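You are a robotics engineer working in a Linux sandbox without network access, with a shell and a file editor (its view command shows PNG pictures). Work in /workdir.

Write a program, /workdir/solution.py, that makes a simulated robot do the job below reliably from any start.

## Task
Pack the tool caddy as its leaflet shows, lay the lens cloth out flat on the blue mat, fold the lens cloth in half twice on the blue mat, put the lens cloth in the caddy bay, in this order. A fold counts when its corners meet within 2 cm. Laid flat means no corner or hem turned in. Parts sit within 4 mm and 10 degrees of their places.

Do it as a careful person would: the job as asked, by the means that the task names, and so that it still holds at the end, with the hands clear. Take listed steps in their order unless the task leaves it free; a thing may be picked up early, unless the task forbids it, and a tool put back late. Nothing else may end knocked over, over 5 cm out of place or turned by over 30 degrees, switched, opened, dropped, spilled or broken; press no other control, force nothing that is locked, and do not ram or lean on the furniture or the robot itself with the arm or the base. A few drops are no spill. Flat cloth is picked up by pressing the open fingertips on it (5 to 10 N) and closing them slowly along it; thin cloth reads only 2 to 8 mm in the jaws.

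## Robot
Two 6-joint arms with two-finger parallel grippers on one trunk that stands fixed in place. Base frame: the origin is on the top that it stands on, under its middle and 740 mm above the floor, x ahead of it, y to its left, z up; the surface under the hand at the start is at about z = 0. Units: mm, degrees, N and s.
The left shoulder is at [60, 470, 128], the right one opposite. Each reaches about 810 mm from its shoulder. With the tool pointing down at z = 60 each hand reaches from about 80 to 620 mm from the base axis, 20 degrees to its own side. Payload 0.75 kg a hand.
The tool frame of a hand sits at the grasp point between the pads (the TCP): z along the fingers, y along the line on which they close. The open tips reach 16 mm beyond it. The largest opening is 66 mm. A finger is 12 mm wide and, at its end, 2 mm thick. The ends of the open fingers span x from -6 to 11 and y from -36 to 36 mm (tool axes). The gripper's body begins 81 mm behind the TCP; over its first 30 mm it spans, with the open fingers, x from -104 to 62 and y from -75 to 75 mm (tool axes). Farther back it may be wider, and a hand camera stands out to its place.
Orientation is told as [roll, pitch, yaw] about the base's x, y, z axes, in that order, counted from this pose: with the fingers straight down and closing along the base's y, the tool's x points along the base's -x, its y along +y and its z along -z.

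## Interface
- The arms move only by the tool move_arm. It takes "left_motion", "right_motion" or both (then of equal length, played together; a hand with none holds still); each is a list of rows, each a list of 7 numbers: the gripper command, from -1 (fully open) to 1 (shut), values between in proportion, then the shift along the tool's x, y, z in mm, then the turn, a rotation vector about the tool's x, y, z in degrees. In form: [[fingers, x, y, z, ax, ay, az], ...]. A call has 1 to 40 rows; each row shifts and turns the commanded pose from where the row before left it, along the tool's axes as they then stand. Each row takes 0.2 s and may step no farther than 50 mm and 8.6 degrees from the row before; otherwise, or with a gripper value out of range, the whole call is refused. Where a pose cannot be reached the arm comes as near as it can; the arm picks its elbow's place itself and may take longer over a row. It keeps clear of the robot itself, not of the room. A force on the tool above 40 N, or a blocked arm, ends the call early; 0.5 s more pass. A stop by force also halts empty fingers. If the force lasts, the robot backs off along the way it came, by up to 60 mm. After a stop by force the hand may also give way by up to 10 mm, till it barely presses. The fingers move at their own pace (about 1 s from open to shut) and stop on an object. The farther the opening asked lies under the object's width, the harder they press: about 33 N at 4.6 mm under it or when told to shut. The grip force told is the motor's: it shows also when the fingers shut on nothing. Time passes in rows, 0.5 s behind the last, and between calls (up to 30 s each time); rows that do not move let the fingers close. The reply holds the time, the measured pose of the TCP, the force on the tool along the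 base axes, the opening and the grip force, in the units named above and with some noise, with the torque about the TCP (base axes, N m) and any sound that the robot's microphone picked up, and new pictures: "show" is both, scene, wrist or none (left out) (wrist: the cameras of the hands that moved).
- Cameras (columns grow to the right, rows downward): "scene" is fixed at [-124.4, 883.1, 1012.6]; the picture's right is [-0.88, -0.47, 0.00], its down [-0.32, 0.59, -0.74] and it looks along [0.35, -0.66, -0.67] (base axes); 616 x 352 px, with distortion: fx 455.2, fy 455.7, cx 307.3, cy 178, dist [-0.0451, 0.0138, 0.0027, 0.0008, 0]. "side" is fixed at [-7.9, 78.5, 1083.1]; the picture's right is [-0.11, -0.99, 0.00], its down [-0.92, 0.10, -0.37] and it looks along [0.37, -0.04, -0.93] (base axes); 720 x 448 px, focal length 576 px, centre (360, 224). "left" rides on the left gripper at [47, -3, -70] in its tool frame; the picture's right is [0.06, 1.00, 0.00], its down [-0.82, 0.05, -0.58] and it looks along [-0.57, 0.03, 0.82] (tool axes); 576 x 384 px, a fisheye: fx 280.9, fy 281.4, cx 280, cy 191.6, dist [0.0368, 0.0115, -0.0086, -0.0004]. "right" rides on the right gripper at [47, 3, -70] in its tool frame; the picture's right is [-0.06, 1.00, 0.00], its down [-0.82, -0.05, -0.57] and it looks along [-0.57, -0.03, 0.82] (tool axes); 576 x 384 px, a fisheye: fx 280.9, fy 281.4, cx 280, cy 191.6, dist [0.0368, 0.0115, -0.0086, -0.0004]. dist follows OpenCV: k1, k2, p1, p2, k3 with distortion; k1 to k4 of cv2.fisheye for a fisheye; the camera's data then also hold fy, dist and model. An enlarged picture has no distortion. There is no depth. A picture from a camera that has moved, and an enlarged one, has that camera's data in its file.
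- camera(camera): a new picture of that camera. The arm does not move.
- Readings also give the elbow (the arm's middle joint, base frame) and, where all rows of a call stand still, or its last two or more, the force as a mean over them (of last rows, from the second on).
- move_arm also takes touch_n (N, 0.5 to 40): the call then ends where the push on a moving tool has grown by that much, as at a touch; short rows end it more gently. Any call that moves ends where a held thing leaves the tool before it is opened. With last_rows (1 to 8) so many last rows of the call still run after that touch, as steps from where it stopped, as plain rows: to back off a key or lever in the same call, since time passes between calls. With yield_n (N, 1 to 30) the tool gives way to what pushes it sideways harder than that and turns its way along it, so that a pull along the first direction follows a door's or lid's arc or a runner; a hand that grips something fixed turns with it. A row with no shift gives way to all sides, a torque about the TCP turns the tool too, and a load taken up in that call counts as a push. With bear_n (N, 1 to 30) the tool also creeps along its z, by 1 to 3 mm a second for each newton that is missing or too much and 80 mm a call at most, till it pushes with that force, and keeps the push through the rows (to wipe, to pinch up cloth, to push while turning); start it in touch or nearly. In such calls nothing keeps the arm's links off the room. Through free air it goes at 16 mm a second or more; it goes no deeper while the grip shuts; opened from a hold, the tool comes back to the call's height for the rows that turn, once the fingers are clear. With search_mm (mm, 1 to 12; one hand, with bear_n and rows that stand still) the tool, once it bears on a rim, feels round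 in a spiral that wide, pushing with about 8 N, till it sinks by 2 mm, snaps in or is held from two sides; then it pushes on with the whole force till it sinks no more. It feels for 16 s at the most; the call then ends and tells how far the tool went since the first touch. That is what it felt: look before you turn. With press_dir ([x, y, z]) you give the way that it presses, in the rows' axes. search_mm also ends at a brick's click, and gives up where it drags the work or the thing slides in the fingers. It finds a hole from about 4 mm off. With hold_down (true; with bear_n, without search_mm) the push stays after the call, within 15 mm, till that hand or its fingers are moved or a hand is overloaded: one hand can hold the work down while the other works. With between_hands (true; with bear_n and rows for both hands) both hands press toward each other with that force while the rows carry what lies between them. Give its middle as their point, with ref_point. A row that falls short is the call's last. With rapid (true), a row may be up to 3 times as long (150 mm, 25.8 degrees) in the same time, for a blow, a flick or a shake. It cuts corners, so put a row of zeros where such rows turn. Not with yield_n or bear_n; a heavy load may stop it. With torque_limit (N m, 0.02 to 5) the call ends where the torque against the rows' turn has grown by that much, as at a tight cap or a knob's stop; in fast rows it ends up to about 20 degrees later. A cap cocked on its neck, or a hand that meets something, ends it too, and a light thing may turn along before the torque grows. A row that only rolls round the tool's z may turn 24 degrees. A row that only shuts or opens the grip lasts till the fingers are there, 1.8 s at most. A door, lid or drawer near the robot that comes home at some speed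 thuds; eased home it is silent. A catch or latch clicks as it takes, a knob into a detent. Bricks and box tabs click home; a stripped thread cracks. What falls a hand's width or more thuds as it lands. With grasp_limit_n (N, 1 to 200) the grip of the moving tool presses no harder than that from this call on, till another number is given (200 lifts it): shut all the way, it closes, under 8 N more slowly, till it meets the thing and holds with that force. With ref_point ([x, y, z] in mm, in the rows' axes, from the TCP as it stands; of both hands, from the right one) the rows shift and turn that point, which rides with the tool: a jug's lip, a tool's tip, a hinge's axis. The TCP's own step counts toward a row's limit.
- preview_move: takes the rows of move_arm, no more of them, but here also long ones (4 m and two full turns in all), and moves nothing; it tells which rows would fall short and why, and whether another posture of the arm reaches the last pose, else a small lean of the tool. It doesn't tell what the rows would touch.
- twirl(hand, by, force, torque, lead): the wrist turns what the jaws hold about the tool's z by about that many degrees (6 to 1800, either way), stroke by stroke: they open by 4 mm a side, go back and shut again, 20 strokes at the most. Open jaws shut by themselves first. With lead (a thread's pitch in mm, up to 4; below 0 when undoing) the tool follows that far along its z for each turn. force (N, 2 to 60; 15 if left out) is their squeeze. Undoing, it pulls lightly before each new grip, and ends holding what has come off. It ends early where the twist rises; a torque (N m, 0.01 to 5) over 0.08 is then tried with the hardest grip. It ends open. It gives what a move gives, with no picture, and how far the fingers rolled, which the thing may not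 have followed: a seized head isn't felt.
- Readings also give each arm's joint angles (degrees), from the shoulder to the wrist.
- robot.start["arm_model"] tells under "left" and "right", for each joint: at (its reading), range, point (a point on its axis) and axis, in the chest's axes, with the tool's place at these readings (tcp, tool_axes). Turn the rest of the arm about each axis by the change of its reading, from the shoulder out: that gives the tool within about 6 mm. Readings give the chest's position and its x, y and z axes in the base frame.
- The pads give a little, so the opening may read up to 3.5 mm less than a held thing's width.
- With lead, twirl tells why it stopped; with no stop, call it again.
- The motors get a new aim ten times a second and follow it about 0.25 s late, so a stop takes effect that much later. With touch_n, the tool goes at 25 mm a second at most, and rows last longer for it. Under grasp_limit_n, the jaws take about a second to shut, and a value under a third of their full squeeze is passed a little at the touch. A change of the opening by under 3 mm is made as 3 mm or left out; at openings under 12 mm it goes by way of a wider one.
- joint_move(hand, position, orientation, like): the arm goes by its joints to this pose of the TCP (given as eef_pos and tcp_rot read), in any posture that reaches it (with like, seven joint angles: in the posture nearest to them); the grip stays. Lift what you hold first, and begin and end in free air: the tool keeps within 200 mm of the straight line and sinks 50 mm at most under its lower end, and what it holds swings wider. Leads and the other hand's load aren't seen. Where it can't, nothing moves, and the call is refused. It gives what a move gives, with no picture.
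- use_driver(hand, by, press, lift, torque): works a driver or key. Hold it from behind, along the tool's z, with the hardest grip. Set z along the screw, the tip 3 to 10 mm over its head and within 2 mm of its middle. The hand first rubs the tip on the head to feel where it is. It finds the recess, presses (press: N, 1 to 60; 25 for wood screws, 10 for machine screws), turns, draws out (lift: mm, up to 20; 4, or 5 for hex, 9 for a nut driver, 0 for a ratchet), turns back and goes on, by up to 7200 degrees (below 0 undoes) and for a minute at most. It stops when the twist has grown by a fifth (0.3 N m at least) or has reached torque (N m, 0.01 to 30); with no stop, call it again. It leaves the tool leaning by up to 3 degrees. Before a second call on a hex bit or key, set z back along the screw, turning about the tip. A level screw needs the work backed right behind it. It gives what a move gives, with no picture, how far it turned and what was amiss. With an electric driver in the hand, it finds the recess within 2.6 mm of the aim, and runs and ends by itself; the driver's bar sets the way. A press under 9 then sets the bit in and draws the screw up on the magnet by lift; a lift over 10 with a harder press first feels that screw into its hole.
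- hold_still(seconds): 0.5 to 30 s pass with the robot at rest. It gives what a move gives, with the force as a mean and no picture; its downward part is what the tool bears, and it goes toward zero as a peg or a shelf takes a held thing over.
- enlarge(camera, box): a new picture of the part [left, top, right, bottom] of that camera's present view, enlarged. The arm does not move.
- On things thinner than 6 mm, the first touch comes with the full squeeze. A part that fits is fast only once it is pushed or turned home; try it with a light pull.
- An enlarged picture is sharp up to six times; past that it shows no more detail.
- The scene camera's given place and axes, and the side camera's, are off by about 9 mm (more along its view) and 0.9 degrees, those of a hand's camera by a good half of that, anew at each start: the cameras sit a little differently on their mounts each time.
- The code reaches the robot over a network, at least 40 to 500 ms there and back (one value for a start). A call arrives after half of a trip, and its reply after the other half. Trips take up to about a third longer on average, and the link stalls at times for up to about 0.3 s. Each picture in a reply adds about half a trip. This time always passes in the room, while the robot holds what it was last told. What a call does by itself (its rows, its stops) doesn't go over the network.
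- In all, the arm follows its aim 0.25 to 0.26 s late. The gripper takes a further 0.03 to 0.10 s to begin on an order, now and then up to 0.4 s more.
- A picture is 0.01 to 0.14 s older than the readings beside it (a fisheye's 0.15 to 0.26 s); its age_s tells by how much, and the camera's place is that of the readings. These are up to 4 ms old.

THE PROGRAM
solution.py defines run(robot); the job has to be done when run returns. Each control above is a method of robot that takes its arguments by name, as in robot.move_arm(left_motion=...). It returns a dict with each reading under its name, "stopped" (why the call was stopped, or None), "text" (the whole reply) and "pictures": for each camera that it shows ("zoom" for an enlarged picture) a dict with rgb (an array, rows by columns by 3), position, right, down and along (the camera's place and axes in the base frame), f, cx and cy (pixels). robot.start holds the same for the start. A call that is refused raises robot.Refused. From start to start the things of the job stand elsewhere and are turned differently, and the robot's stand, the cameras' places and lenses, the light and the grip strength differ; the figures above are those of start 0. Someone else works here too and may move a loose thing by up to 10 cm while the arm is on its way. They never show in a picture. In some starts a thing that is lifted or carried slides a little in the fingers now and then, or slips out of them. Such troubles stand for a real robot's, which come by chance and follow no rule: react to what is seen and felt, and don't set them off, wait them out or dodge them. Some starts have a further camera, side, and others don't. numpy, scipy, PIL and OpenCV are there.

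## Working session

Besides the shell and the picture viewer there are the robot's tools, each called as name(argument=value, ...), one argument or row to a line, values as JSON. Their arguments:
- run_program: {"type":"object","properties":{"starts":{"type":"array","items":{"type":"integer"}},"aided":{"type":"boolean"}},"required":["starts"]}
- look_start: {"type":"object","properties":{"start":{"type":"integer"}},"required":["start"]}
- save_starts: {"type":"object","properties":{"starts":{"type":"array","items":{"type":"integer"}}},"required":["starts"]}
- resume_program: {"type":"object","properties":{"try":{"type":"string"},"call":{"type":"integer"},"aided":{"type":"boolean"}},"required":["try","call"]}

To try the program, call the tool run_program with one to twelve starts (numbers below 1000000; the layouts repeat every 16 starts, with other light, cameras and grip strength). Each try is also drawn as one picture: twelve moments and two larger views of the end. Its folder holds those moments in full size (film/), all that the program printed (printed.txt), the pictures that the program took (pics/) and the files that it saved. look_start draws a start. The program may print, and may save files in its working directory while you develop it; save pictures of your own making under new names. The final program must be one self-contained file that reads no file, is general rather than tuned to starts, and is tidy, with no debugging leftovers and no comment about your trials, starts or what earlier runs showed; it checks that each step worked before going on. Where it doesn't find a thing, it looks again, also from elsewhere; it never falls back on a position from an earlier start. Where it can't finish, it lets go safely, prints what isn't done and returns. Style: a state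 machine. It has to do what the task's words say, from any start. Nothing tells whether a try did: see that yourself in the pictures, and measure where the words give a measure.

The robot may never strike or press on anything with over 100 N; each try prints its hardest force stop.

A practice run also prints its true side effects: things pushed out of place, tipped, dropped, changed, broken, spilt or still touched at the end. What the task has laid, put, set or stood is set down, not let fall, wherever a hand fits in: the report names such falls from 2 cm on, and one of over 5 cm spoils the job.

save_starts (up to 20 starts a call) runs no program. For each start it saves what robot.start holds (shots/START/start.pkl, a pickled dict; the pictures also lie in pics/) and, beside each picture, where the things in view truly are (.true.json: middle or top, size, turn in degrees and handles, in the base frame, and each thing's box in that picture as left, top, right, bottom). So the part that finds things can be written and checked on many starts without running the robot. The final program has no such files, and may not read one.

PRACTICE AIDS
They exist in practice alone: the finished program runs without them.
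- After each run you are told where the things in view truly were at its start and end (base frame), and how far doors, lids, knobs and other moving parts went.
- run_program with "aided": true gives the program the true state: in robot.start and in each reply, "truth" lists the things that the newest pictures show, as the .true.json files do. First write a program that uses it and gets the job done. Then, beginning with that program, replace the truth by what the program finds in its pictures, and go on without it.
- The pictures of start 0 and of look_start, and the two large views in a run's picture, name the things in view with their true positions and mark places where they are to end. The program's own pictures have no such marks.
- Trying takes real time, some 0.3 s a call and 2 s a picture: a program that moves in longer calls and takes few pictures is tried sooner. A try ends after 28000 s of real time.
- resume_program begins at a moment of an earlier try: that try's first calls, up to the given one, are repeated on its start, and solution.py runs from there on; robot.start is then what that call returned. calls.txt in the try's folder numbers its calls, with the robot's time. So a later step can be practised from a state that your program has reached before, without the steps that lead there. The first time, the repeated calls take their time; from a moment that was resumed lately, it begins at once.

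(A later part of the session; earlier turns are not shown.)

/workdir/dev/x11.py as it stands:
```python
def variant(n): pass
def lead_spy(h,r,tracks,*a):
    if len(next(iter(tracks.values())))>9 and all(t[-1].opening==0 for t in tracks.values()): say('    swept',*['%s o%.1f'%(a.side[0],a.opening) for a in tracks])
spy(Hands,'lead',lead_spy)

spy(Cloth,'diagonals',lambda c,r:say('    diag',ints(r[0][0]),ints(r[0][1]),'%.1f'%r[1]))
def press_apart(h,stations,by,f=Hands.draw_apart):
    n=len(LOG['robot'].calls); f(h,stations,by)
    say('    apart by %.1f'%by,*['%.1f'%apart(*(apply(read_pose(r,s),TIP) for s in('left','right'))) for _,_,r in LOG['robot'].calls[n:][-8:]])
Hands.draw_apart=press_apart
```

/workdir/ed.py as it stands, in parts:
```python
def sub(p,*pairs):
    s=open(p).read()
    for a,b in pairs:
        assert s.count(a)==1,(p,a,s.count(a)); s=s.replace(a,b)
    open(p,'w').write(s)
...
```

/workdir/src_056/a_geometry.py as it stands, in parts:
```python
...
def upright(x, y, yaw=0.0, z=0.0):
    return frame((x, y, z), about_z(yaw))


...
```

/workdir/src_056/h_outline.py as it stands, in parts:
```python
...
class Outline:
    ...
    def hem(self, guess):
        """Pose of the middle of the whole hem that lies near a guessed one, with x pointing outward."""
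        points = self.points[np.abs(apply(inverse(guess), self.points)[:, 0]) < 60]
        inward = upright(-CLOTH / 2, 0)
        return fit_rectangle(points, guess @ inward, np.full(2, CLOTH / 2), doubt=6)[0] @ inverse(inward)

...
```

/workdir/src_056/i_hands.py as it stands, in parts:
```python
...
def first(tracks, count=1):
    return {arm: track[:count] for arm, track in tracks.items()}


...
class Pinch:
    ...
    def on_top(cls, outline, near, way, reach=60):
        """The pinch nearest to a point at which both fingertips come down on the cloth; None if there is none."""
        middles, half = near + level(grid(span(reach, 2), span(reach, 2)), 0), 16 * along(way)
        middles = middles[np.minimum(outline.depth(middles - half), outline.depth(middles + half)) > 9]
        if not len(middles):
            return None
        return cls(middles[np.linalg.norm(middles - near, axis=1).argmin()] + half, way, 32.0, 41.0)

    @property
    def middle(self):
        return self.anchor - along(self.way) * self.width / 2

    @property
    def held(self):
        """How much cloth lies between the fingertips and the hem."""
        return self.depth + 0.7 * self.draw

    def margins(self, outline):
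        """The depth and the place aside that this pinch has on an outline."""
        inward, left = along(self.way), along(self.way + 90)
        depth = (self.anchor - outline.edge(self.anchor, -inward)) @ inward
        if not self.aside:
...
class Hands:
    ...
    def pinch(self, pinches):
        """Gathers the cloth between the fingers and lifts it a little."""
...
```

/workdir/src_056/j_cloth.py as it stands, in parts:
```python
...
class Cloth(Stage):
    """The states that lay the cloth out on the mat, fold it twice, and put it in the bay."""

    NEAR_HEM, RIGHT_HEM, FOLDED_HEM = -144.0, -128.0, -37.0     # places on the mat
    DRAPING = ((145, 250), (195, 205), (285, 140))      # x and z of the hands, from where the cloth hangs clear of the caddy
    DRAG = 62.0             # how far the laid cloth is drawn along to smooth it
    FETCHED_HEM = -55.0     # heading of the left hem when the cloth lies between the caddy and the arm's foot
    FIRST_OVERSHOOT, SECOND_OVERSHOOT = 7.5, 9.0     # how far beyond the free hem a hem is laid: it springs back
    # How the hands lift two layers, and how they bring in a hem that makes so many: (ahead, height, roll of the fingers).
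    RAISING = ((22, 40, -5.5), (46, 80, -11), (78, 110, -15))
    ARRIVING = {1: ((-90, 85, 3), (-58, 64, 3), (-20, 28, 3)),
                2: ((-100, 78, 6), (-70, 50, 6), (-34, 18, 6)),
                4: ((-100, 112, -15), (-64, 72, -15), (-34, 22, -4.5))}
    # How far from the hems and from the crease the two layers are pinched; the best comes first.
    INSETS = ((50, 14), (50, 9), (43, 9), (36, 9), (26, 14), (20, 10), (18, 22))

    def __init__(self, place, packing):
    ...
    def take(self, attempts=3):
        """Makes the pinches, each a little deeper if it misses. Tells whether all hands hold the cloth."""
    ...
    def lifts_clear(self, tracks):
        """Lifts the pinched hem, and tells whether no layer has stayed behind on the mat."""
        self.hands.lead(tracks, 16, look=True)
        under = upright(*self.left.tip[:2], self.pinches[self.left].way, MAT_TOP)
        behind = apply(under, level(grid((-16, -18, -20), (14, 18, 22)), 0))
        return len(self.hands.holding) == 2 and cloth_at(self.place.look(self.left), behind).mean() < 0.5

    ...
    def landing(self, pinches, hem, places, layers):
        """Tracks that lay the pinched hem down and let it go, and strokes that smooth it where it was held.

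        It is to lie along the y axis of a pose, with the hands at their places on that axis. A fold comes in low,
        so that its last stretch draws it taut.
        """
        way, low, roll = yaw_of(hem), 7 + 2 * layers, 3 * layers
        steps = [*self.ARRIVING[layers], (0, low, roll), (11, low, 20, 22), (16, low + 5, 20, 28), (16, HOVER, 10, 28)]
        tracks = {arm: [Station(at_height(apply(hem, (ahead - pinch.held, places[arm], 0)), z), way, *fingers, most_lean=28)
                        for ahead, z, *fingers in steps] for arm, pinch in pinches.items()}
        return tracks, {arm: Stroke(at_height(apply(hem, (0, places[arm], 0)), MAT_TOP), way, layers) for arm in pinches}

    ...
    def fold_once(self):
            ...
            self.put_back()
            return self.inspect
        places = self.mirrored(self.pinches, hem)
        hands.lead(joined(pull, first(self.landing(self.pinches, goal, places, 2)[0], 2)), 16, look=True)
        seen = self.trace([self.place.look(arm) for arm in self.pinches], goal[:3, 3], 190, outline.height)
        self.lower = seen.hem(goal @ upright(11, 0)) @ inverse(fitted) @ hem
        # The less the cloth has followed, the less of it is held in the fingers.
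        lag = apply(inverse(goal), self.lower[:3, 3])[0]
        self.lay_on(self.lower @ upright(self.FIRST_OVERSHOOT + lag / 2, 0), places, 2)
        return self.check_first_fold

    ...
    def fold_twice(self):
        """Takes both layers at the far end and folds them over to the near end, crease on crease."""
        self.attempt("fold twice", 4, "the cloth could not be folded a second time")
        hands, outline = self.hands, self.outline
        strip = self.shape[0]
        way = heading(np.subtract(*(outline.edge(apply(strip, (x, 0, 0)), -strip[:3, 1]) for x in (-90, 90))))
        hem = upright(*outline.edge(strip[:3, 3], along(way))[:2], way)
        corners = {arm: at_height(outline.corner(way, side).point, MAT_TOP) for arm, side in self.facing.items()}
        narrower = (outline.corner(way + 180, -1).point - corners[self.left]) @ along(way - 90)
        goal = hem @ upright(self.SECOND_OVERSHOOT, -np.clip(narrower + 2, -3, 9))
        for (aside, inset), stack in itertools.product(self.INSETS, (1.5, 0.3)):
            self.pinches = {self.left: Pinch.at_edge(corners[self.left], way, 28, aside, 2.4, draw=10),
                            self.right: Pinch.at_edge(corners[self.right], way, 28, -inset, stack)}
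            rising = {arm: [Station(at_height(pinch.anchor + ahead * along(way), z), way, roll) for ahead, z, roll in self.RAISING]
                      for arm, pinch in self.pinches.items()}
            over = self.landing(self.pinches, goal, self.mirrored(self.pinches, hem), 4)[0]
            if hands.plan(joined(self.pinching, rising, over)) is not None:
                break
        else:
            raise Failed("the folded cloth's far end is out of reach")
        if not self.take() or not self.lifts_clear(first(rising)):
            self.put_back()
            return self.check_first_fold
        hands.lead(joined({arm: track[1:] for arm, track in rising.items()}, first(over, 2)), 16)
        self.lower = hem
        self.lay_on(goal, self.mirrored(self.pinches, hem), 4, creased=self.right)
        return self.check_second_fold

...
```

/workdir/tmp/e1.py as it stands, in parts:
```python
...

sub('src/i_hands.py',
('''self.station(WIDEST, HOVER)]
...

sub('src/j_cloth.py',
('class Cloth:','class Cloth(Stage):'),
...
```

View /workdir/tmp/a.png

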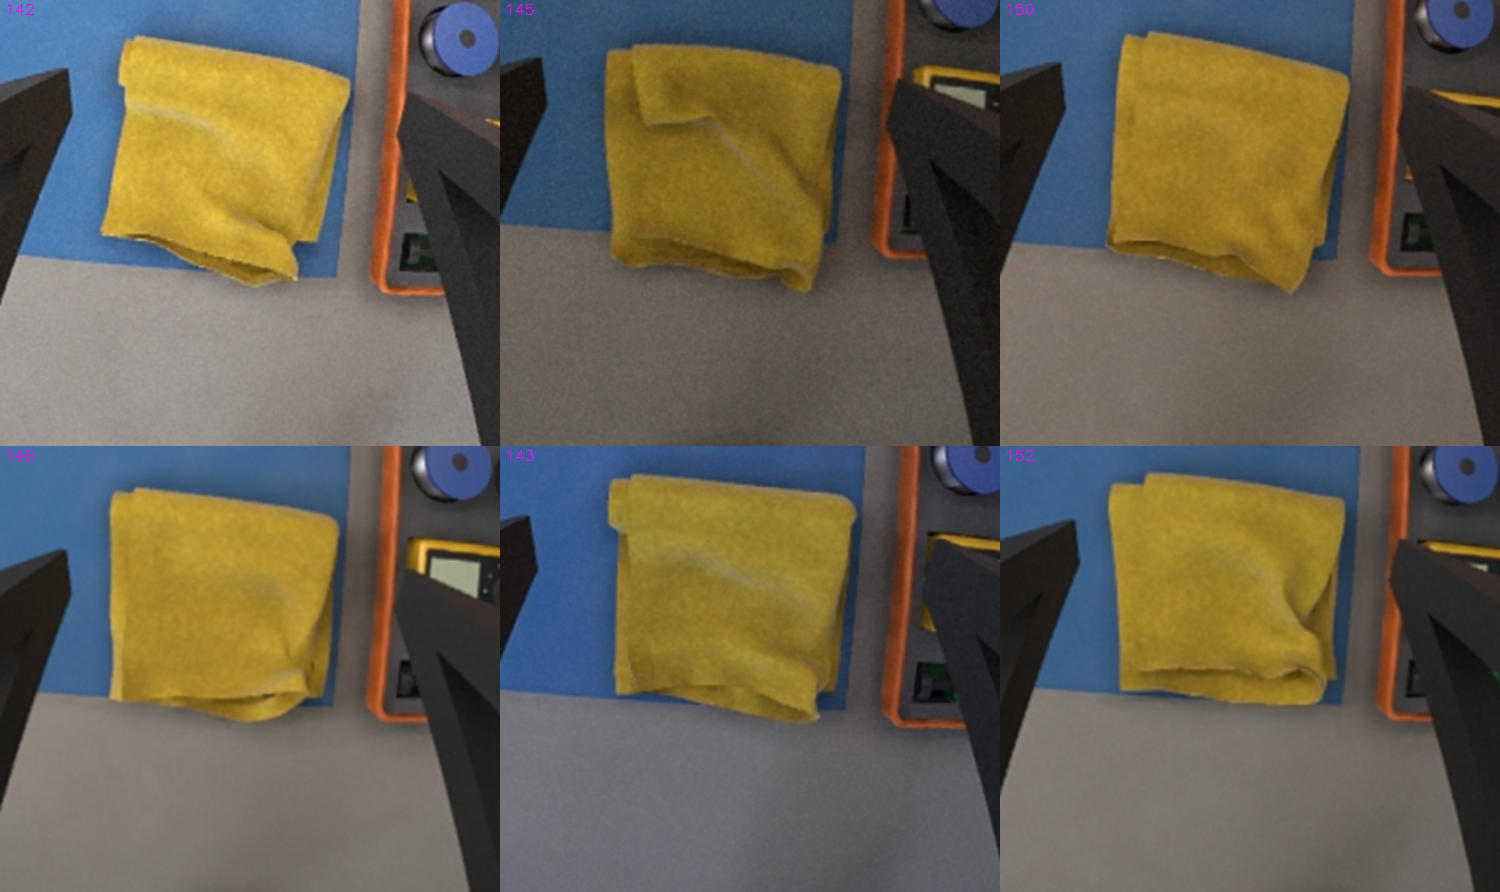

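```bash
cd /workdir && grep -n "\.held" src/*.py dev/{log,why,full,x10,x11}.py; cat > tmp/e57.py <<'E'
from ed import sub
sub('src/j_cloth.py',
("    FIRST_OVERSHOOT, SECOND_OVERSHOOT = 7.5, 9.0     # how far beyond the free hem a hem is laid: it springs back\n",
 "    FIRST_OVERSHOOT, SECOND_OVERSHOOT = (7.5, -3.0), 2.0     # how far beyond its place a hem is laid: it springs back\n"),
("self.lower @ upright(self.FIRST_OVERSHOOT + lag / 2, 0)","self.lower @ upright(*self.FIRST_OVERSHOOT) @ upright(lag / 2, 0)"),
("ahead - pinch.held","ahead - pinch.depth"),
("np.clip(narrower + 2, -3, 9)","np.clip(narrower + 3, -2, 10)"),
("2.4, draw=10)","2.4, draw=14)"),
("        if not self.take() or not self.lifts_clear(first(rising)):\n",
 "        # Jaws that read thin hold the lower layer by its very edge, and it would land short.\n"
 "        thinnest = 2.05 if self.tries[\"fold twice\"] == 1 else 0\n"
 "        if not self.take() or self.left.opening < thinnest or not self.lifts_clear(first(rising)):\n"))
sub('src/i_hands.py',
('''    @property
    def held(self):
        """How much cloth lies between the fingertips and the hem."""
        return self.depth + 0.7 * self.draw

''',''))
E
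PYTHONPATH=.:$PYTHONPATH python3 tmp/e57.py && python3 build.py dev/log.py dev/why.py dev/full.py dev/x10.py dev/x11.py && timeout 500 python3 dryc.py 0 1 7 2>&1 | tail -12 | cut -c1-200
```

```text
src/j_cloth.py:336:        tracks = {arm: [Station(at_height(apply(hem, (ahead - pinch.held, places[arm], 0)), z), way, *fingers, most_lean=28)
===== 0
{'square up': 2, 'fold twice': 2} 405
===== 1
{'square up': 2, 'fold twice': 2} 420
===== 7
{'square up': 2, 'fold twice': 2} 417
```

```bash
cd /workdir && cp -r src src_057
```

```text
(no output)
```

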